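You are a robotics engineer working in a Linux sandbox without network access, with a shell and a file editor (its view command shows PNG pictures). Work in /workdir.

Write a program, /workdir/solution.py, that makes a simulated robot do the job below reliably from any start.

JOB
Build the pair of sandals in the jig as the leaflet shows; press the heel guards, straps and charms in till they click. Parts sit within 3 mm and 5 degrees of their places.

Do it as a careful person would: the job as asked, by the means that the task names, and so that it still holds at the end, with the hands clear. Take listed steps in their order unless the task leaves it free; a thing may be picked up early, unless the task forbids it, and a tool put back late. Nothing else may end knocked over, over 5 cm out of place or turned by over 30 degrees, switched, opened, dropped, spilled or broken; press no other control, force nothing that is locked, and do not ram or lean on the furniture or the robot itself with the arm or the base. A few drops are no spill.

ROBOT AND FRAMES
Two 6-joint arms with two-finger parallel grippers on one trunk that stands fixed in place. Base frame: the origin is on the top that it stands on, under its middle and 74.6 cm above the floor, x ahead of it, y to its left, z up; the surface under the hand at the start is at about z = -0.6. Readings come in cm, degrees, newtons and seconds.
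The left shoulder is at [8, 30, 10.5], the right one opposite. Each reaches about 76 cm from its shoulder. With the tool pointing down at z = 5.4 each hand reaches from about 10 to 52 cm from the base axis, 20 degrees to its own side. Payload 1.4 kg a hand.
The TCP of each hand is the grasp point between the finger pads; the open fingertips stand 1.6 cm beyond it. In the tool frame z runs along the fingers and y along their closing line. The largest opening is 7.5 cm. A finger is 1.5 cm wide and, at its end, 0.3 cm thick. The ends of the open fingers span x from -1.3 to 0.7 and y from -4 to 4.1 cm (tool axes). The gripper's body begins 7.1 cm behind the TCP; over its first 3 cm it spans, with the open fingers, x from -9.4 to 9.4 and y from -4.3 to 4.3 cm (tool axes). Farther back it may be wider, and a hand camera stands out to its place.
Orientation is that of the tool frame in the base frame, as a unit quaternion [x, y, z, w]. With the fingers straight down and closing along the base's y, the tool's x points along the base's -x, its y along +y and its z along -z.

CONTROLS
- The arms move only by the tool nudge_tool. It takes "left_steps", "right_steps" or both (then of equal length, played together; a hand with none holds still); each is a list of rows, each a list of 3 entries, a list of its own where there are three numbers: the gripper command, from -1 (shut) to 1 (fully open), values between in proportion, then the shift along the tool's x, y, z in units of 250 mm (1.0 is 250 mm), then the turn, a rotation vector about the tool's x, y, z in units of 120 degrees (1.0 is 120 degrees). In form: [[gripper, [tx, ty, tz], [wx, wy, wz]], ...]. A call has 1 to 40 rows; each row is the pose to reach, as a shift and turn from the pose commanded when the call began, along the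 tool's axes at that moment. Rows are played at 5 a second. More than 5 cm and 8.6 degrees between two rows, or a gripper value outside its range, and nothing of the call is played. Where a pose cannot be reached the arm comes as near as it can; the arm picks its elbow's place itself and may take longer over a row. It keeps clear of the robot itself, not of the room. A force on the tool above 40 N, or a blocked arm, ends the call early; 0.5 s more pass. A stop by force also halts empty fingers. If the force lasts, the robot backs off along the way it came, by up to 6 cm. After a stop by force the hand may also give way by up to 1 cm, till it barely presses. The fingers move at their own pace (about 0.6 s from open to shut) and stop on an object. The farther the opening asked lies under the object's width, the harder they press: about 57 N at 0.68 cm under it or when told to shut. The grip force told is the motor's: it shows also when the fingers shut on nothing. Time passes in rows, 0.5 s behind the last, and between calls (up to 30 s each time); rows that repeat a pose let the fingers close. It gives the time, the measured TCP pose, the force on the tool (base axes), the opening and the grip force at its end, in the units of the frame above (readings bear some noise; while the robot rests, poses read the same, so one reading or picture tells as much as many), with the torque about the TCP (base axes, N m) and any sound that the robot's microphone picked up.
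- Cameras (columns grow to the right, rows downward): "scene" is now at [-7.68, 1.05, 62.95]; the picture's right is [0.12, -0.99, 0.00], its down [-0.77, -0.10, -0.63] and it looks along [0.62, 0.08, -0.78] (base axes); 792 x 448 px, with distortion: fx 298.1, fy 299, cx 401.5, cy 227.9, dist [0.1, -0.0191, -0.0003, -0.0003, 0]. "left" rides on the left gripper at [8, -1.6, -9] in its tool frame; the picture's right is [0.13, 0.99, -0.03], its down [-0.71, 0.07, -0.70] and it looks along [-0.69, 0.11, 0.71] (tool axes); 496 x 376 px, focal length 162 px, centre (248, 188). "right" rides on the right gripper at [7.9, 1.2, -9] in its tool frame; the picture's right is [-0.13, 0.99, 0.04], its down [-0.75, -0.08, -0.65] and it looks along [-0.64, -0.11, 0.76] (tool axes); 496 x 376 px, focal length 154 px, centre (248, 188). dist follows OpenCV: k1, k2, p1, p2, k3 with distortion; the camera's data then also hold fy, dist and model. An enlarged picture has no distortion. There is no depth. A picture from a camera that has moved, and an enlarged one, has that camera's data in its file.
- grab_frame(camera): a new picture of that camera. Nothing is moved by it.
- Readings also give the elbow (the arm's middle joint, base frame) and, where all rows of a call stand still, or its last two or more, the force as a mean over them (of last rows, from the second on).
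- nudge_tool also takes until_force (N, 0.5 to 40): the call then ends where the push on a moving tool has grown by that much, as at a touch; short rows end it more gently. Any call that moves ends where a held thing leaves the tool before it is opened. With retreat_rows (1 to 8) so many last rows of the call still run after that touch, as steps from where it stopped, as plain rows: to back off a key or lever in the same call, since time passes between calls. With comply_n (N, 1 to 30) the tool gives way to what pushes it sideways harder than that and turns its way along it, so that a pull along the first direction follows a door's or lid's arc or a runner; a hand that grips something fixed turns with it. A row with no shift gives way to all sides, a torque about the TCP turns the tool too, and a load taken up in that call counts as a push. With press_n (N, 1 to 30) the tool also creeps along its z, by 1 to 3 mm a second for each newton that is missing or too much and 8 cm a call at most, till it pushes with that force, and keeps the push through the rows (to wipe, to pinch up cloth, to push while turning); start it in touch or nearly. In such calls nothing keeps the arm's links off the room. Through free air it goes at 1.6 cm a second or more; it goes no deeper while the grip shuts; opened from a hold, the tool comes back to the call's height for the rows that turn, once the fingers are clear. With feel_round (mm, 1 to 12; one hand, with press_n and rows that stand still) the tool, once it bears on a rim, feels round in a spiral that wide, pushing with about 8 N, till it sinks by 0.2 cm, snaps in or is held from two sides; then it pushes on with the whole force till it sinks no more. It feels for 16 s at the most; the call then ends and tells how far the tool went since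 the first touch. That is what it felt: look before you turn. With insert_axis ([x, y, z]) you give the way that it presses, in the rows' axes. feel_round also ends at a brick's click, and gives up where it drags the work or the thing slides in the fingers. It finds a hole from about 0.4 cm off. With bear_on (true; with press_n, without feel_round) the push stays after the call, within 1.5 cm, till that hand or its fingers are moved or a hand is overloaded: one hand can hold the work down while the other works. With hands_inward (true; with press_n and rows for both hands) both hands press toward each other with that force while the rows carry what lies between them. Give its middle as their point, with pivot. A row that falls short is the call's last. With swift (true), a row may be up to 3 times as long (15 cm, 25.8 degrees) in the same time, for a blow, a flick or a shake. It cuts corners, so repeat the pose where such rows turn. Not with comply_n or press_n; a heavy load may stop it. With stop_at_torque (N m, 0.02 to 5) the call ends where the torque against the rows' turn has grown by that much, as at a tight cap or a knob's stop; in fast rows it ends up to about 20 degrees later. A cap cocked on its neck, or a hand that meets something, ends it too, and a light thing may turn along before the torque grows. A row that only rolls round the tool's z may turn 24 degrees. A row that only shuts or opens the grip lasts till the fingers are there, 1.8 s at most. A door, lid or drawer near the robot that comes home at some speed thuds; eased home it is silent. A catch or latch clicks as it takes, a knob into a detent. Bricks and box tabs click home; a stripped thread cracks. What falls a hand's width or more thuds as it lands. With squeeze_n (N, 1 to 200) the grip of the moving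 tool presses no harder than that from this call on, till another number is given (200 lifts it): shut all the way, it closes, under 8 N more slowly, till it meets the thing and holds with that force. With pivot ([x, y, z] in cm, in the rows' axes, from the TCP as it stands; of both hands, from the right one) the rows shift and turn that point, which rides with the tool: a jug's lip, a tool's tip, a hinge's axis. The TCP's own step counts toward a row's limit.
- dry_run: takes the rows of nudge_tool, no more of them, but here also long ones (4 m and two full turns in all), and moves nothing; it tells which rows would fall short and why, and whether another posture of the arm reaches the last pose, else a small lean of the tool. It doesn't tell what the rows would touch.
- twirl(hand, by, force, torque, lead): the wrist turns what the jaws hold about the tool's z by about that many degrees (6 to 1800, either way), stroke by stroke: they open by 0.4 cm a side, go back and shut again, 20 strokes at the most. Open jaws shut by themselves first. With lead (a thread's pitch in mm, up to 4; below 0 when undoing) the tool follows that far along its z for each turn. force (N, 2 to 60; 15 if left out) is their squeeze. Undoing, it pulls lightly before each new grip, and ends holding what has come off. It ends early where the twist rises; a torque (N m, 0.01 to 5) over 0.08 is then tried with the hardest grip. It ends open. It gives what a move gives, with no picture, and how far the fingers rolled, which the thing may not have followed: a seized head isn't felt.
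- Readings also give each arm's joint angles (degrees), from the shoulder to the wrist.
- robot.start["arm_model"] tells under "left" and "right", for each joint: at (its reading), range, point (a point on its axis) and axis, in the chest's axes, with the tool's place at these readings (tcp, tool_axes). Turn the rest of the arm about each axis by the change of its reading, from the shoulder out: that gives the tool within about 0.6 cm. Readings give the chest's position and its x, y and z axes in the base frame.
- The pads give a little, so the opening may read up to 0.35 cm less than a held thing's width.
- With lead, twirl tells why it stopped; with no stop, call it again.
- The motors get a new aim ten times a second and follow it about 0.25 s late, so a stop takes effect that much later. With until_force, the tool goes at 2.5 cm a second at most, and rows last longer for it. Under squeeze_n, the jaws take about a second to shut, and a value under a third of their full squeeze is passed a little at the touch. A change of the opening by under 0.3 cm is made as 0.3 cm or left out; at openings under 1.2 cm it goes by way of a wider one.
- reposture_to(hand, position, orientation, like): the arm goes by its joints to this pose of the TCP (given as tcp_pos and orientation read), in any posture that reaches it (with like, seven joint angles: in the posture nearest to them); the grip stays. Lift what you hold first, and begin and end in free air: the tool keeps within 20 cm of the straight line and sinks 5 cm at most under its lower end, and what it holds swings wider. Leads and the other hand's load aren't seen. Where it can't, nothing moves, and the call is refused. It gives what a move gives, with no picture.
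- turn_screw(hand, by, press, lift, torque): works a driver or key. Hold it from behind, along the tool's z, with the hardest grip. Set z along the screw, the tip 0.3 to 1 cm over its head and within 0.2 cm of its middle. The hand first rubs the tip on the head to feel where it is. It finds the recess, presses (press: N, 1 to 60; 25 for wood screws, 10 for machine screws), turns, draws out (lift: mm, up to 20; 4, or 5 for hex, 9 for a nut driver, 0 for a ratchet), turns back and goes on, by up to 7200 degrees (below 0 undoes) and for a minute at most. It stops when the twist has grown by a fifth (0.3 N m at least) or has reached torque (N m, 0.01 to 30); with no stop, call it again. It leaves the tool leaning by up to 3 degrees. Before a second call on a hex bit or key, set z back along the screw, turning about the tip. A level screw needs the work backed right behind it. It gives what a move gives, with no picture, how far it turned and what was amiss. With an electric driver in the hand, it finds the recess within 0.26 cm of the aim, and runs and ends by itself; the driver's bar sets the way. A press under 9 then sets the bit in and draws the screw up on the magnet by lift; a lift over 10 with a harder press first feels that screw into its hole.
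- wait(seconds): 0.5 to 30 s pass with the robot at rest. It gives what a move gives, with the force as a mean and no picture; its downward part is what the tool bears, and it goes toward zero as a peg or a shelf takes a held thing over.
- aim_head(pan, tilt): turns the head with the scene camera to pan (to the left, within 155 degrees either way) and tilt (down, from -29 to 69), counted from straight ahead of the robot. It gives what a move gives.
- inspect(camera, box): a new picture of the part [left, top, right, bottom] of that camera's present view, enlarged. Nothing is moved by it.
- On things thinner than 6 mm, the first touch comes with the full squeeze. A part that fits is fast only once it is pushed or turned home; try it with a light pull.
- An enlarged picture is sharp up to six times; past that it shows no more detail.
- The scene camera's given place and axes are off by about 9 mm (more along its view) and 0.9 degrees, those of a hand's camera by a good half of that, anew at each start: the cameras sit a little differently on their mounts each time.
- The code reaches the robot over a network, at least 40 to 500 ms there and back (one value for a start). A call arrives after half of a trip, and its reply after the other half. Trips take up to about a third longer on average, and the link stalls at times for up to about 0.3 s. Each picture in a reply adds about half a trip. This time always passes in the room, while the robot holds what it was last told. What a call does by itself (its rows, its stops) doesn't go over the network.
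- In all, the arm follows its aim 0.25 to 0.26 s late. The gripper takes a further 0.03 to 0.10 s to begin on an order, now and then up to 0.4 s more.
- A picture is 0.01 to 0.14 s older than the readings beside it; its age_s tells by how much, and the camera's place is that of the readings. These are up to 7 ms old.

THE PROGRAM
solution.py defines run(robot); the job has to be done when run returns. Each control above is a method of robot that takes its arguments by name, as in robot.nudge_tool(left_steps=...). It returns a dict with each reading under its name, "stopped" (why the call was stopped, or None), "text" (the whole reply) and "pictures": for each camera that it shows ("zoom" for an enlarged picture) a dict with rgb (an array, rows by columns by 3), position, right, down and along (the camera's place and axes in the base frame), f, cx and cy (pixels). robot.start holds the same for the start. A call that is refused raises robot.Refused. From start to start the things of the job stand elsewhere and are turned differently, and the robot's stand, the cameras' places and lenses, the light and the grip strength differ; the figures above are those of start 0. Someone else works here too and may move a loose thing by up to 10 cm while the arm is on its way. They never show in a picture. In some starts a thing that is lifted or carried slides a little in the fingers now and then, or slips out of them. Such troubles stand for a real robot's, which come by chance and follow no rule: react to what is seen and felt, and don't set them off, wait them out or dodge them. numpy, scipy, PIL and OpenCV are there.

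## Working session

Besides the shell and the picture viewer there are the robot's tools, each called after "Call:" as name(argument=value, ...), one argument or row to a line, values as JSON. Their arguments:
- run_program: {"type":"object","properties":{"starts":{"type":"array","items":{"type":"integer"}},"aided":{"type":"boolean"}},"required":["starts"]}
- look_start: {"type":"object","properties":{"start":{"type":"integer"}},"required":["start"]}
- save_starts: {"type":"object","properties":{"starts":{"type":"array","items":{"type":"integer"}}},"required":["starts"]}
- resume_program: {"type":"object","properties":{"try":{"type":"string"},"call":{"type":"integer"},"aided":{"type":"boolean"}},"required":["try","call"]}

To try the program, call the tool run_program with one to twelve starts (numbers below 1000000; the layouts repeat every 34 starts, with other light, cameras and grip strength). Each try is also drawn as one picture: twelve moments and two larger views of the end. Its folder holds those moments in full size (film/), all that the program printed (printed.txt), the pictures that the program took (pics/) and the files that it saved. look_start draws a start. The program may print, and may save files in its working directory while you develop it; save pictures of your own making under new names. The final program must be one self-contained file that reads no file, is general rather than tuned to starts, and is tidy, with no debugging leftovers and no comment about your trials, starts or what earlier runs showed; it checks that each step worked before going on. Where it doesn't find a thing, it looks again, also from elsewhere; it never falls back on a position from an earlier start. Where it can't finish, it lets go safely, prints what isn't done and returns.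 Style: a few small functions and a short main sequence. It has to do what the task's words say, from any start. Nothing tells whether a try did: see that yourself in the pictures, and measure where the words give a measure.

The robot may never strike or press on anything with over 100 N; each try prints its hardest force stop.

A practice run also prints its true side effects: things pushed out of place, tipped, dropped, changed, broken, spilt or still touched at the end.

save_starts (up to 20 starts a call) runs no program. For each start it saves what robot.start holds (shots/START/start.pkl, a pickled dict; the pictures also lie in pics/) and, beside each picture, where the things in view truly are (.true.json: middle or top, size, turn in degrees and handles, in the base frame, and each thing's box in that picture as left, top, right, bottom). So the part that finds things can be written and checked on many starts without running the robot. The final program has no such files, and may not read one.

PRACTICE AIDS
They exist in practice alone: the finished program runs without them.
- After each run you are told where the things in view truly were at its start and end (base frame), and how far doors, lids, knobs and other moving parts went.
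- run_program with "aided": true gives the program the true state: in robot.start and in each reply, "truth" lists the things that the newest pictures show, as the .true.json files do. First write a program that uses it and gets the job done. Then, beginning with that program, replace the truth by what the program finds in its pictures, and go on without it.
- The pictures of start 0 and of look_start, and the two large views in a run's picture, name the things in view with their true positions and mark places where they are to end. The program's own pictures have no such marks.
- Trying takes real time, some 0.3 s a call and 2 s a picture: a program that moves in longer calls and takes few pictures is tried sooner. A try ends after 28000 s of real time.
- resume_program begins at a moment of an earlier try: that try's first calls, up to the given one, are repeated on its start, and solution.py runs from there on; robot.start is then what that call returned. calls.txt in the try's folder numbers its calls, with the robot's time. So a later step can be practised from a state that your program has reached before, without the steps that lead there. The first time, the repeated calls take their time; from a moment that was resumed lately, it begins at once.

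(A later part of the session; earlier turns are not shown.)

```bash
cd /workdir && ls | head -100 && wc -l src/*.py && cat S && cat devrun.py && cat build.sh
```

```text
B
K
L
R
S
__pycache__
build.sh
bundle.py
calibs.pkl
charmposes.pkl
ckmap.py
dev.py
devrun.py
e.py
e1.py
guardposes.pkl
jigfit.pkl
jigfit2.pkl
kin.py
layouts
lib.py
mem.txt
models.py
mont.py
o1
o2
old
old_collect.py
outlines.pkl
pics
runs
sandals.py
shots
snaps.py
solution.py
src
src_048
src_049
src_050
src_052
src_053
start0
sub.py
t1.py
t10.py
t11.py
t12.py
t13.py
t14.py
t15.py
t16.py
t17.py
t18.py
t19.py
t2.py
t20.py
t21.py
t22.py
t23.py
t24.py
t25.py
t26.py
t27.py
t28.py
t29.py
t3.py
t30.py
t31.py
t32.py
t33.py
t34.py
t35.py
t36.py
t37.py
t38.py
t39.py
t4.py
t40.py
t41.py
t42.py
t43.py
t44.py
t45.py
t46.py
t47.py
t48.py
t49.py
t5.py
t50.py
t51.py
t52.py
t53.py
t54.py
t55.py
t56.py
t6.py
t60.py
t61.py
t62.py
   190 src/1_geometry.py
    15 src/1z_dev.py
   203 src/2_parts.py
   220 src/3_vision.py
   277 src/4_arm.py
   222 src/5_survey.py
   177 src/6_moves.py
   286 src/7_bench.py
   310 src/8_grasps.py
   543 src/9_skills.py
  2443 total
#!/bin/sh
# S last [folder call] : dev solution.py
R=None; [ -n "$2" ] && R="('$2',$3)"
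printf "import sys\nsys.path.insert(0,'/workdir')\nimport devrun\ndef run(robot):devrun.go(robot,$R,$1)\n" > /workdir/solution.py
"""dev wrapper: counts calls, pickles checkpoints; RESUME=(folder,call) continues from one"""
import re,pickle,sys,traceback,time
import sandals
from sandals import *
class Counted:
    def __init__(s,robot):s.r=robot;s.start=robot.start;s.Refused=robot.Refused
    def __getattr__(s,n):
        f=getattr(s.r,n)
        def g(**k):
            COUNT[1]+=1
            r=f(**k);COUNT[2]=r.get('time_s',COUNT[2])
            if n in('nudge_tool','wait'):
                odd=[l for l in r['text'].split('\n') if not re.match(r'(left|right)(_tcp|_orien|_contact|_torque|_grip|_joint|_elbow|_mean| joints allow)|chest|head pan|time_s|stops so far',l)]
                if odd:log('   TEXT',' | '.join(odd)[:200])
            return r
        return g
def save(bench):
    R=bench.robot;bench.robot=None;keepers=[(a.robot,a.reply) for a in bench.arms]
    for a in bench.arms:a.robot=None;a.reply={k:v for k,v in a.reply.items() if k!='pictures'}
    M=[(p,p.mesh) for p in [bench.rack]+bench.parts]
    for p,m in M:p.mesh=None
    import gzip
    with gzip.open('ck%04d.pkl'%COUNT[1],'wb',1) as f:pickle.dump(bench,f)
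    for p,m in M:p.mesh=m
    bench.robot=R
    for a in bench.arms:a.robot=R
def loadck(folder,call):
    import gzip;f='/workdir/runs/%s/ck%04d.pkl'%(folder,call)
    try:bench=pickle.load(gzip.open(f))
    except gzip.BadGzipFile:bench=pickle.load(open(f,'rb'))
    rack,parts=make_parts()
    for p,n in zip([bench.rack]+bench.parts,[rack]+parts):
        p.mesh,p.seat,p.entry,p.rests=n.mesh,n.seat,n.entry,n.rests
        for k,v in n.__dict__.items():p.__dict__.setdefault(k,v)
    return bench
def reach(b,p):
    examine(b,p)
    if any(len(ways_to_take(a,p,b.room(p)).pose) for a in b.arms):p.ok=True
    else:set_aside(b,p)
def go(robot,resume=None,last=18,then=None):
    robot=Counted(robot);t0=time.time()
    if resume:
        bench=loadck(*resume);bench.robot=robot;COUNT[1]=resume[1]
        for a in bench.arms:a.robot=robot;a.clicked=False
    else:
        bench=Bench(robot);bench.prepare()
    todo=list(bench.parts[:last] if isinstance(last,int) else bench.parts if last=='reach' else [bench.parts[i] for i in last]);spent=Counter();skip=set();now=None;dumped=resume
    while 1:
        lost=[p for p in bench.parts if p not in skip and (p.T is None or p.kind=='charm' and not p.confirmed)]
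        if not lost and not dumped:
            dumped=1;pickle.dump((bench.stand,{p.name:p.T for p in [bench.rack]+bench.parts},bench.clutter.astype('f2')),open('layout.pkl','wb'))
            if last=='reach':todo=[p for p in todo if p not in skip and not any(len(ways_to_take(a,p,bench.room(p)).pose) for a in bench.arms)]
        left=[p for p in todo if p not in skip and (not hasattr(p,'ok') if last=='reach' else not p.placed and p.host.placed and not any(o in skip and o.host is p.host and o.T is not None and bench.jig.distance_to([o.middle])<0 for o in bench.parts))]
        if not left:break
        step,part=(examine,lost[0]) if lost else (reach if last=='reach' else advance,left[0])
        if part is not now and (not lost or part.T is None):now=part;log('==',part.name,'real %.0f cpu %.0f'%(time.time()-t0,time.process_time()))
        if spent[part]>(130 if last=='reach' else 330):skip.add(part);log('GAVE UP');continue
        if step is not examine:save(bench)
        c=COUNT[1]
        try:attempt(bench,step,part)
        except Exception:log('CRASH',traceback.format_exc());spent[part]+=100
        spent[part]+=max(COUNT[1]-c,12)
    log('ALL DONE');save(bench)
    bench.raise_arms()
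#!/bin/sh
# sandals.py = all sections; ./build.sh final -> solution.py without DEV lines
export LC_ALL=C; cd /workdir; cat src/[0-9]*.py > sandals.py
[ "$1" = final ] && grep -v '# DEV' sandals.py | sed 's/, like=None//' > solution.py
python3 -c "import sandals"
```

```bash
cd /workdir && cat src/9_skills.py
```

```text
# ------------------------------------------------------------------ looking

def right_way_round(strap, mesh, T, view, blockers, trust):
    """A strap's ends differ only by its tabs: the pose, turned round if these match better that way by more than the trust."""
    (_, y, z), tabs = strap.mesh.points.T, copy.copy(mesh)
    tabs.weight = mesh.weight * (z < 1.2) * ((abs(mesh.along[:, 1]) < .5) | (y > 1.7))
    scale = max(1, .06 * view.focal[0] / norm(T[:3, 3] - view.T[:3, 3]))
    kept, turned = (support(tabs, way, view, blockers, scale) for way in T @ folds(2))
    return T @ turn('z', 180 * (turned > kept + trust))


def refit(bench, arm, thing, spread, guesses=None, axes=np.eye(3), mesh=None):
    """Takes a picture and fits a thing whose pose is nearly known: the pose and the share of edges that match."""
    guesses, mesh = np.array(guesses or [thing.T]), mesh or thing.mesh
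    middles, blockers = move(guesses, mesh.middle), bench.blockers(arm, thing)
    view = arm.view(middles.mean(0), mesh.size + 1.5 + np.ptp(middles[:, 2]))
    per_cm = view.focal[0] / norm(middles[0] - view.T[:3, 3])
    scales = np.geomspace(max(3, per_cm * spread[0] / 3), max(1, per_cm * .035), 4)[[0, 1, 2, 3, 3]]
    fits = [fit(mesh, guess, [view], spread, blockers, scales, axes) for guess in guesses]
    while len(fits) < 8 and max(share for _, share in fits) < .55:
        start = nudged(guesses[0], np.kron(np.eye(2), axes) @ RANDOM.normal(0, spread))
        fits.append(fit(mesh, guesses[0], [view], spread, blockers, scales, axes, start))
    T, share = max(fits, key=lambda found: found[1])
    if len(guesses) == 1:  # a small thing's size tells little of its distance
        sight = unit(move(T, mesh.middle) - view.T[:3, 3])
        off, way = np.array([move(T, mesh.middle) - middles[0], sight]) @ axes / spread[:3]
        T = pose(-sight * (off @ way) / (way @ way + (mesh.size / .3) ** 2)) @ T
        if thing.kind == 'strap' and not thing.placed and share > .55:
            T = right_way_round(thing, mesh, T, view, blockers, .7)
    log('  refit', thing.name, share, gap(guesses[0], T)); snap(view, thing, T, blockers, None if mesh is thing.mesh else (arm.grasp, min(1, (arm.width + .03) / arm.span)))  # DEV
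    return T, share


def locate(bench, arm, host):
    """Where this hand's camera sees a thing that should stand still."""
    fits = [refit(bench, arm, host, (.15, .15, .12, .6, .6, 1))]
    if fits[0][1] < .5:
        fits.append(refit(bench, arm, host, (.45, .45, .25, 1, 1, 1.5)))
    T, share = max(fits, key=lambda found: found[1])
    displaced = share > .55 and (abs(gap(host.T, T)) > (.7, .7, .55, 5, 5, 5)).any()
    if host.host and (share < .27 or displaced):
        for part in bench.parts:
            part.placed &= part.kind != 'sole' or part not in (host, host.host)
        raise Trouble('the %s has left its place' % host.name)
    return T if share > .42 else host.T


def nearest_seat(part):
    return part.look_alike(part.seats[0], part.T)


def misfit(part):
    """How far a part is from its seat: sideways, upward at its worst corner, and turned about the vertical."""
    seat, hull = nearest_seat(part), part.mesh.hull
    off = gap(seat @ pose(part.mesh.middle), part.T @ pose(part.mesh.middle))
    return norm(off[:2]), (move(part.T, hull) - move(seat, hull))[:, 2].max(), abs(off[5]) * (len(part.symmetry) < 20)


def in_its_host(part):
    return part.host is not None and part.host.placed and misfit(part)[0] < 1.5 and misfit(part)[1] > -1


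def find_in_seat(bench, arm, part):
    """Looks whether a part stands in its seat, at whatever depth."""
    seen = locate(bench, arm, part.host) @ inv(part.host.T)
    guesses = [lift(height) @ seen @ nearest_seat(part) for height in np.arange(0, part.entry + .4, .25)]
    T, share = refit(bench, arm, part, (.15, .15, .2, 5, 5, 6), guesses)
    found = share > .5 and move(T, part.mesh.middle)[2] > move(guesses[0], part.mesh.middle)[2] - .45
    if found:
        part.T, part.seen_closely = inv(seen) @ T, True
    return found


def possible_poses(part, slanting):
    """Sets of poses that a part may have near its supposed place, at rest or leaning on something, each with how unlikely it is."""
    if part.outlines:
        turns = turn('z', heading(part.T) + np.array([-4, -2, 0, 2, 4, 176, 178, 180, 182, 184]))
        slants = pose(R=spin(np.array(list(itertools.product((-8, 0, 8), (-20, 0, 20), [0])) if slanting else [(0, 0, 0)], float)))
        return [(pose(part.middle) @ (turns[:, None] @ slants).reshape(-1, 4, 4) @ pose(-part.mesh.middle), 0)]
    if slanting:
        turns = Rotation.from_quat(RANDOM.normal(size=(4, 40 + 160 // len(part.symmetry), 4)).reshape(-1, 4)).as_matrix()
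        return [(poses, 0) for poses in np.split(pose(part.middle) @ pose(R=turns) @ pose(-part.mesh.middle), 4)]
    others = [(part.poses_at(part.middle, 12, [rest]), .1 * np.exp(-steadiness(part.mesh, rest) / 4)) for rest in part.rests]
    return [(part.T[None], 0), *others]


def recognise(bench, arm, part):
    """Searches a close picture for a part that may lie any way round near its supposed place."""
    if part.kind != 'charm' and in_its_host(part) and find_in_seat(bench, arm, part):
        return True
    reach, enough = 1.2 if part.outlines else 2, .49 if 'cloud' in part.name else .56
    view, fingers = arm.view(part.middle, part.mesh.size + 2 * reach), move(arm.tool, finger_triangles(arm.width))
    twins = [other for other in bench.loose() if other.kind == part.kind and part.outlines] or [part]
    heights, options = bench.heights(part), []
    for slanting in (False, True):
        spread = (1, 1, .3, 1, 1, 10) if part.outlines and not slanting else (1, 1, 1, 8, 8, 15)
        for one, (poses, doubt) in itertools.product(twins, possible_poses(part, slanting)):
            score, T, share = best_pose(one, poses, view, reach, spread, 2 + 3 // len(part.rests), fingers)
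            adrift = abs(hover(one, T, heights)) * (not in_its_host(part))
            worth = score - doubt - .08 * slanting - np.interp(adrift, (.25, .9), (0, .15))
            options.append((worth, max(score, min(share - .08, score + .15)) - .05 * slanting, T, one))
        _, score, T, found = max(options, key=lambda option: option[0])
        log(' recognise', part.name, '->', found.name, score, gap(part.T, T), 'tilt', tilt(T), 'low', move(T, part.mesh.hull)[:, 2].min(), 'SLANT' * slanting); snap(view, found, T)  # DEV
        if not .2 < score < enough + .1 * (part.carried and bench.jig.distance_to(part.outline) < 0):
            break
    if score > enough:
        if part.kind == 'strap':
            T = right_way_round(part, part.mesh, min(T @ folds(2), key=lambda way: norm(gap(way, part.T))), view, fingers, .15 * part.confirmed)
        T, part.T = found.look_alike(T, part.T), found.T
        bench.confirm(found, T)
    return score > enough and found is part


def examine(bench, part):
    """Looks at a part, and at what lies close to it, with a hand's camera."""
    if part.T is None:
        bench.find(part)
    for _ in range(3):
        for _, sight, q, arm in bench.viewpoints(part.middle, part.mesh.size, part.sights[-2:])[:1]:
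            part.sights.append(sight)
            with contextlib.suppress(Trouble):
                bench.go(arm, q, WIDEST)
                if recognise(bench, arm, part):
                    return [recognise(bench, arm, other) for other in bench.neighbours(part, 3) if not other.seen_closely]
    part.lose()
    raise Trouble('the %s is not where it was seen' % part.name)


# ------------------------------------------------------------------ taking and placing

def check_hold(bench, arm):
    """Measures how the part sits in the hand, where it may have turned or slid."""
    part = arm.load
    part.T = arm.tool @ inv(arm.grasp)
    mesh = part.mesh if part.kind == 'charm' else part.mesh.squashed(arm.grasp, min(1, (arm.width + .03) / arm.span))
    T, share = refit(bench, arm, part, (.15, .06, .15, 2, 4, 4), None, arm.tool[:3, :3], mesh)
    if share < .6:
        pinch = arm.tool @ lift(TIP - .5)
        swung = pinch @ turn('y', np.arange(-30, 31, 15)) @ inv(pinch) @ part.T
        guesses = [T @ turn('z', angle) for T in swung for angle in (range(-45, 46, 15) if part.kind == 'charm' else [0])]
        wider = refit(bench, arm, part, (.4, .1, .4, 6, 10, 10), guesses, arm.tool[:3, :3], mesh)
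        T, share = wider if wider[1] > share + (.18 if part.kind == 'charm' else .06) else (T, share)
    if share < .46 or arm.width < .4 * arm.span:
        raise Trouble('the %s does not sit in the hand as it should' % part.name)
    supposed, part.T, arm.grasp = part.T, T, inv(T) @ arm.tool
    if norm(gap(supposed, T)) > 120:
        raise Trouble('the %s is the wrong way round in the hand' % part.name)


def feel_beside(bench, arm, part, T):
    """Touches the surface beside a part, if the fingers get there from the pose: how much higher it is than thought."""
    room, level = bench.room(part), move(part.T, part.mesh.hull)[:, 2].min()
    points = move(T, np.vstack([finger_points(arm.width), BODY]))
    lowest = points[points[:, 2].argmin()]
    flat = room.headroom(room.wide, points) > lowest[2] - level - .05 and Room.chart.lookup(room.fine, lowest) > level - .1
    return arm.touch_down(T, level) - level if flat and lowest[2] < level + 1.2 else np.inf


def approach(bench, arm, part, T, opening):
    """Brings the hand over the pose and takes a last look at the part from there: its pose and the share of edges that match."""
    above = lift(HANDLING[part.kind].rise) @ T
    bench.go(arm, arm.joints(above), opening)
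    arm.glide(above, 4)
    return refit(bench, arm, part, (.25, .25, .15, 2, 2, 5))


def still_there(bench, arm, part):
    """After a doubtful look: the part's pose, if it lies about as it did."""
    supposed = part.T
    if recognise(bench, arm, part) and (abs(gap(supposed, part.T)) < (1, 1, .5, 12, 12, 12)).all():
        return part.T
    part.seen_closely = False
    raise Trouble('the %s has moved' % part.name)


def close_in(bench, part, plan):
    """Brings the open fingers round the part, feeling for the height of a small one. Returns the part's pose."""
    arm = plan.arm
    T, share = approach(bench, arm, part, part.T @ plan.grasp, plan.opening)
    if share < .58 or norm(gap(part.T, T)) > 120:
        T = still_there(bench, arm, part)
    arm.glide(lift(HANDLING[part.kind].rise - .6) @ T @ plan.grasp, 3)
    higher = feel_beside(bench, arm, part, T @ plan.grasp) if part.mesh.size < 5 and not in_its_host(part) else np.inf
    log('  felt', higher)  # DEV
    if abs(higher) < .55:
        felt = lift(part.middle[2] + higher - move(T, part.mesh.middle)[2]) @ T
        T, share = refit(bench, arm, part, (.3, .3, .04, 2, 2, 5), [felt])
        if share < .48:
            part.seen_closely = False
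            raise Trouble('the %s has moved' % part.name)
    if arm.settle(T @ plan.grasp, .1 if part.kind == 'charm' else .13) > .5:
        arm.rise(2)
        part.seen_closely = False
        raise Trouble('the fingers do not get down to the %s' % part.name)
    return T


def seize(bench, part, plan):
    """Closes the fingers on a part. Returns the tool's pose."""
    arm, handling = plan.arm, HANDLING[part.kind]
    part.failed_holds.append((arm.side, plan.grasp))
    part.T = T = close_in(bench, part, plan)
    tool = arm.tool
    if part.kind == 'guard':  # held tighter, it springs from the fingers or is too narrow for its slot
        arm.grip(plan.width + .25)
        arm.grip(plan.width - (.14 if plan.place.is_seat else .45 if in_its_host(part) else .3))
    else:
        arm.pinch(handling.squeeze)
    log(' gripped', part.name, 'width', arm.width, 'of', plan.width, 'force', arm.reply[arm.side + '_gripper_force'], gap(tool, arm.tool))  # DEV
    arm.load, arm.grasp, arm.span = part, inv(T) @ tool, plan.width
    part.seen_closely, part.carried, part.sights = False, True, []
    arm.grasp = arm.grasp @ pose((0, (inv(arm.grasp) @ plan.grasp)[1, 3], 0))
    if not (.5 if part.kind == 'strap' else .8) * plan.width - .35 < arm.width < plan.width + .3:
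        let_go(arm, plan.opening, handling.rise)
        raise Trouble('the fingers missed the %s' % part.name)
    return tool


def take(bench, part, plan):
    start, part.presses = seize(bench, part, plan), 0
    plan.arm.glide(lift(HANDLING[part.kind].rise) @ start, 2)
    if in_its_host(part) and part.host is not bench.jig:
        leave_behind(bench, plan.arm, part.host, start)
    check_hold(bench, plan.arm)


def leave_behind(bench, arm, host, start):
    """Makes sure that a part has come out of its host; if the host has come along, puts both back."""
    try:
        locate(bench, arm, host)
    except Trouble:
        arm.glide(start, 4, .3)
        let_go(arm, arm.span + 1, 3)
        raise


def let_go(arm, opening, rise):
    if arm.load:
        arm.load.T, arm.load.clicked = arm.tool @ inv(arm.grasp), arm.clicked
    arm.load = None
    arm.grip(opening)
    arm.rise(rise)


def press(arm, T, point, force):
    """Presses down harder and harder, and eases off again. Tells whether anything clicked."""
    reached = 0
    for level in np.linspace(0, force, int(force // 7) + 2)[1:]:
        if not arm.clicked:
            try:
                arm.push(T, point, np.r_[np.linspace(reached, level, 4)[1:], level, level])
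            except Trouble:  # the jolt of a click may stop the arm
                return arm.clicked
            reached = level
            log('  push', level, arm.reply[arm.side + '_contact_force'], gap(T, arm.tool))  # DEV
    arm.push(T, point, np.r_[np.linspace(reached, 0, int(reached // 4) + 2)[1:], 0, 0])
    return arm.clicked


def enter(bench, arm, host, seat, force):
    """Lowers the held part into the opening of its host, stirring with this force if it catches. Returns the seat's pose."""
    part, target = arm.load, host.T @ seat
    for _ in range(4):
        arm.glide(lift(part.entry + .55) @ target @ arm.grasp, 6)
        check_hold(bench, arm)
        target = locate(bench, arm, host) @ seat
        rim = lift(part.entry) @ target @ arm.grasp
        corners = move(inv(arm.grasp), part.mesh.hull[move(target, part.mesh.hull)[:, 2].argsort()[:40]])
        deepest = move(rim, finger_points(arm.width))[:, 2].min() - move(rim, corners)[:, 2].min()
        arm.settle(lift(.25) @ rim, .09, corners)
        arm.glide(lift(-.5) @ rim, 6, .2)
        for reach in (.12, .22, 0):
            depth = (move(rim, corners) - move(arm.tool, corners))[:, 2].mean()
            log('  depth', depth, deepest, gap(rim, arm.tool))  # DEV
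            if arm.clicked or depth > .25 or depth > deepest - .15 and not (reach and part.kind == 'charm'):
                return target
            if reach:
                arm.stir(lift(-depth) @ rim, move(rim, corners).mean(0), reach, 32 * reach / part.mesh.size * (part.kind != 'charm'), force)
    raise Trouble('the %s does not go into the %s' % (part.name, host.name))


def hook_in(bench, arm, host, seat):
    """Sets a heel guard's back behind the footbed and rights it, which guides it into its slot. Returns the seat's pose."""
    part, target = arm.load, host.T @ seat
    for other in bench.parts:  # the footbed may shift meanwhile, and will be checked again
        other.placed &= other.kind != 'footbed' or other.host is not host
    leans = np.array([14., 10, 7, 3, 0])
    postures = arm.joints(tipped_back(part, target, -.3, .6, leans) @ arm.grasp)
    lean = leans[np.argmax(arm_is_clear(arm, postures, bench.room(), .3) & (self_gap(arm, postures, arm.width) > .7) | (leans == 0))]
    for _ in range(3):
        arm.glide(tipped_back(part, target, -.3, .6, lean) @ arm.grasp, 6)
        check_hold(bench, arm)
        target = locate(bench, arm, host) @ seat
        foot = part.mesh.hull[move(target, part.mesh.hull)[:, 2] < move(target, part.mesh.middle)[2]]
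        arm.settle(tipped_back(part, target, -.3, .3, lean) @ arm.grasp, .09, move(inv(arm.grasp), foot))
        for step in (.15, .08, lean), (.1, -.45, lean), (.03, -.6, 0):
            arm.glide(tipped_back(part, target, *step) @ arm.grasp, 6, .3)
        check_hold(bench, arm)
        depth = part.entry - (move(part.T, foot) - move(target, foot))[:, 2].max()
        log('  depth', depth, gap(target, part.T))  # DEV
        if depth > .2 and norm(gap(target, part.T)[3:]) < 12:
            return target
        arm.rise(1)
    raise Trouble('the %s does not go into the %s' % (part.name, host.name))


def put(bench, plan):
    """Carries the held part to its place, as squarely as the hand can hold it there, and lets go of it."""
    arm, part, (host, T, *_) = plan.arm, plan.arm.load, plan.place
    handling, leans = HANDLING[part.kind], np.arange(-12., 13, 2)
    poses = leaning(T, arm.grasp[:3, 1], leans)
    costs = workable(arm, lift(plan.place.short + .15) @ poses, present_hold(arm), abs(leans)[:, None], bench.room(), handling.rise - .5)[:, 0]
    lean = leans[np.minimum(costs, 99 + abs(leans)).argmin()] * (len(part.rests) > 1)
    log(' put', part.name, host and host.name, costs.min(), 'lean', lean, 'grasp off', gap(np.eye(4), inv(plan.grasp) @ arm.grasp))  # DEV
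    entry = 0 if host is None else part.entry
    target = leaning(T, arm.grasp[:3, 1], lean)
    bench.go(arm, arm.joints(lift(min(handling.rise, entry + 1.5)) @ target @ arm.grasp))
    if host is None:
        with contextlib.suppress(Trouble):
            check_hold(bench, arm)
        arm.glide(lift(-.1 - move(target, part.mesh.hull)[:, 2].min()) @ target @ arm.grasp, 8, .4)
    else:
        seat = inv(host.T) @ target
        target = hook_in(bench, arm, host, seat) if part.kind == 'guard' else enter(bench, arm, host, seat, 3 if plan.place.is_seat else 1.2)
        goal = lift(max(0, handling.short - .2)) @ target @ arm.grasp
        arm.glide(goal, 3, .3)
        if plan.place.is_seat and not handling.short:
            force = handling.force if tilt(goal) > 155 and part.kind == 'charm' else 6
            press(arm, goal, move(target, (*part.mesh.middle[:2], 0)), force)
    narrow = host is not None and part.kind == 'cushion'  # opened wider, the fingers wedge in the sole's recess
    let_go(arm, arm.span + .3 if narrow else max(plan.opening, arm.width + .6), handling.rise)
    part.T = T
    return arm


def press_on_top(bench, part):
    """Presses a part home with the fingertips, which first work it toward its seat."""
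    y, opening, ways = {'guard': (-1.45, 3.5, [0]), 'strap': (.6, 0, [0, 90])}.get(part.kind, (0, 0, [0, 90]))
    top = move(part.T, (0, y, 0))
    top[2] = move(part.T, part.mesh.hull)[:, 2].max() - .5 * (part.kind == 'sole')
    grasps = make_grasps([((0, 0, 0), way, opening, way / 90) for way in ways], np.arange(-35., 36, 5), [(.07, 0, 0)], (0,))
    grasps = grasps._replace(cost=grasps.cost + 30 * (1 + grasps.pose[:, 2, 2]))
    costs = [workable(arm, lift(.6) @ pose([top]), grasps, grasps.cost[None] + (arm is not bench.active), bench.room(), 1)[0] for arm in bench.arms]
    if not np.isfinite(costs).any():
        raise Trouble('no hand gets at the %s' % part.name)
    which, k = np.unravel_index(np.argmin(costs), np.shape(costs))
    tips = move(grasps.pose[k], finger_points(opening))
    arm, T = bench.arms[which], pose(top - tips[tips[:, 2] < tips[:, 2].min() + .06].mean(0)) @ grasps.pose[k]
    bench.go(arm, arm.joints(lift(1.5) @ T), opening)
    arm.settle(lift(.4) @ T, .12)
    arm.glide(lift(-.1) @ T, 2, .2)
    T = pose((*gap(part.T, nearest_seat(part))[:2], -.1)) @ T
    if HANDLING[part.kind].force < 10:
        arm.stir(lift(-.2) @ T, top, .2, 2)
    part.clicked |= press(arm, T, top, HANDLING[part.kind].force)
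    arm.rise(2)


def press_in_hand(bench, part):
    """Takes hold of a charm that stands loose in its hole, sets it straight and presses it home."""
    seat, handling = nearest_seat(part), HANDLING[part.kind]
    for plan in moves(bench.arms, part, [Place(part.host, seat, is_seat=True)], bench.room(part))[:1]:
        seize(bench, part, plan)
        check_hold(bench, plan.arm)
        goal = pose(gap(seat, part.T)[:3]) @ seat @ plan.arm.grasp
        plan.arm.glide(goal, 6, .3)
        press(plan.arm, goal, part.middle, handling.force)
        let_go(plan.arm, plan.opening, handling.rise)


# ------------------------------------------------------------------ the job

def carry(bench, part, plan):
    log(' direct' if plan.place.is_seat else ' aside', part.name, plan.arm.side, plan.cost, plan.place.host and plan.place.host.kind, plan.place.T[:2, 3], 'tilt', tilt(part.T), tilt(plan.place.T), 'tool', 180 - tilt(part.T @ plan.grasp), 180 - tilt(plan.place.T @ plan.grasp), 'pad', move(inv(plan.grasp), part.mesh.centre_of_mass)[::2], 'w', plan.width, plan.opening)  # DEV
    take(bench, part, plan)
    arm, part.failed_holds = put(bench, plan), []
    arm.least_gap = arm.other.least_gap = LEAST_GAP
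    if plan.place.is_seat and find_in_seat(bench, arm, part) or part.clicked:
        make_fast(bench, part)


def slide(bench, part):
    """Slides a part a little way with the shut fingers, if that can be done."""
    if not part.seen_closely:
        examine(bench, part)
    plan = best_slide(bench, part)
    if plan:
        arm, T, step, gain = plan
        log(' shove', part.name, arm.side, part.middle, step, 180 - tilt(T), 'side', T[2, 1], 'axis', abs(unit(step) @ part.T[:3, 2]))  # DEV
        start, share = approach(bench, arm, part, T, 0)
        start = start if share > .58 else part.T
        T = pose((move(start, part.mesh.middle) - part.middle) * (1, 1, 0)) @ T
        level = move(T, SHUT_TIPS)[:, 2].min() - .35
        arm.settle(T, .2)
        T = lift(np.clip(arm.touch_down(T, level) - level, -.3, .3) - .2) @ T
        log('  slide felt', move(arm.tool, finger_points(0))[:, 2].min() - level, 'tip', move(arm.tool, SHUT_TIPS)[:, 2].min() - level)  # DEV
        arm.glide(T, 2)
        arm.glide(pose(step) @ T, 2, .3)
        arm.glide(pose(step - .5 * unit(step) + (0, 0, .2)) @ T, 2)
        arm.rise(HANDLING[part.kind].rise + 1)
        arm.grip(next((width for width in (WIDEST, 5, 2.5) if self_gap(arm, arm.q, width) > 1), 0))
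        part.seen_closely, part.failed_holds = False, []
        for share in (1, .2, .6):  # it may have slipped past the fingers on the way
            part.T = pose(share * gain) @ start
            if recognise(bench, arm, part):
                break
        return True


def lay_down(bench, part, holds=None):
    """Carries a part to a free place on the table, if that can be done."""
    if not part.seen_closely:
        examine(bench, part)
    room = bench.room(part)
    for plan in moves(bench.arms, part, table_places(part, bench.arms, room), room, holds)[:1]:
        carry(bench, part, plan)
        return True


def fetch(bench, part):
    """Lays a part down by a makeshift hold, unless it has kept slipping from the fingers where it lies."""
    return len(part.failed_holds) < 3 and any(lay_down(bench, part, holds) for holds in makeshift_grasps(part))


def set_aside(bench, part):
    """Moves a part to where there is more room; if no hand gets at it, a neighbour goes first."""
    near, further = bench.neighbours(part, 2), bench.neighbours(part, 13)
    ways = (lay_down, [part, *near]), (fetch, [part]), (slide, [part]), (lay_down, further), (fetch, further), (slide, further)
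    if not any(way(bench, (bench.lying_on(one) or [one])[0]) for way, parts in ways for one in parts):
        part.failed_holds = []
        for arm in bench.arms:
            arm.least_gap = max(arm.least_gap - .3, -1.3)
        raise Trouble('no hand gets at the %s' % part.name)


def near_seat(part):
    """Whether a part lies so well in its seat that pressing will bring it home."""
    aside, high, turned = misfit(part)
    limit = part.entry + {'guard': -.1, 'strap': -.1, 'charm': -.2}.get(part.kind, .4)
    jammed = part.presses > (5 if part.kind == 'guard' else 2) and (high > .28 or HANDLING[part.kind].force > 10)
    return aside < .5 and -.6 < high < limit and turned < 12 and not jammed and not (part.turned_over and tilt(part.T) > 90)


def turn_over(part):
    """A heel guard's ends look alike, but only one of them clicks: notes that it stands on the wrong one."""
    log(' turn_over')  # DEV
    part.T, part.turned_over, part.presses = part.look_alike(part.T, part.T @ part.symmetry[int(tilt(part.T) < 90)]), True, 0


def make_fast(bench, part):
    """Presses on a part that lies in its seat, till it is home."""
    for pressed in range(3):
        aside, high, turned = misfit(part)
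        log(' misfit', part.name, aside, high, turned, 'clicked', part.clicked)  # DEV
        if part.clicked or (HANDLING[part.kind].force < 10 and aside < .25 and high < .28 and turned < 4.5):
            part.T, part.placed = nearest_seat(part), True
            return
        if not near_seat(part):
            break
        if part.kind == 'guard' and (pressed and high < .5 or part.presses > 4):
            return turn_over(part)
        part.presses += 1
        (press_in_hand if part.kind == 'charm' else press_on_top)(bench, part)
        examine(bench, part)
    raise Trouble('the %s is not in its seat' % part.name)


def advance(bench, part):
    """Takes the next step that brings the part to its seat."""
    examine(bench, part)
    if part.clicked or near_seat(part):
        return make_fast(bench, part)
    for other in bench.in_the_way(part):
        return set_aside(bench, other)
    plan = next_move(bench, part)
    return carry(bench, part, plan) if plan else set_aside(bench, part)


def free_hand(bench, arm):
    """Lays down what a hand still holds, on a free place if it can, or notes that it is lost."""
    part, room = arm.load, bench.room()
    part.T = arm.tool @ inv(arm.grasp)
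    if arm.width < .1 or arm.reply[arm.side + '_gripper_force'] < .25:
        arm.load = None
        return part.lose()
    if arm.clicked:
        return let_go(arm, arm.width + .8, 2.5)
    for plan in moves([arm], part, table_places(part, [arm], room), room)[:2]:
        with contextlib.suppress(Trouble):
            return put(bench, plan) if arm.load else None
    points = np.vstack([move(inv(arm.grasp), part.mesh.points), BODY, finger_points(arm.width)])
    with contextlib.suppress(Trouble):
        arm.glide(lift(-max(room.headroom(room.fine, move(arm.tool, points)), 0)) @ arm.tool, 3)
    let_go(arm, arm.width + .8, 2.5)


def next_step(bench, parts):
    """What to do next, and to which part. All parts must be accounted for, since a stray one may lie in another's way."""
    for part in parts:
        if part.T is None or part.kind == 'charm' and not part.confirmed:
            return examine, part
    return advance, next(part for part in parts if not part.placed)


def attempt(bench, step, part):
    """Takes a step, and tidies up after a mishap. Returns what went wrong, if anything did."""
    try:
        step(bench, part)
    except MISHAPS as trouble:
        log('TROUBLE', part.name, trouble if isinstance(trouble, Trouble) else 'CRASH ' + __import__('traceback').format_exc())  # DEV
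        if bench.active.load:
            with contextlib.suppress(*MISHAPS):
                free_hand(bench, bench.active)
        return trouble


def build(bench):
    tries, trouble = Counter(), None
    while not all(part.placed for part in bench.parts):
        step, part = next_step(bench, bench.parts)
        tries[part] += 1 + 2 * (part.T is None)
        if tries[part] > 30:
            raise Trouble(trouble or 'the %s does not go into its place' % part.name)
        trouble = attempt(bench, step, part)


def run(robot):
    bench = None
    try:
        bench = Bench(robot)
        bench.prepare()
        build(bench)
    except (robot.Refused, *MISHAPS) as why:
        left = ', '.join(part.name for part in bench.parts if not part.placed) if bench else 'all parts'
        print('Stopped: %s. Not fitted: %s.' % (why, left))
    if bench:
        with contextlib.suppress(robot.Refused, *MISHAPS):
            for arm in bench.arms:
                if arm.load:
                    free_hand(bench, arm)
        bench.raise_arms()
```

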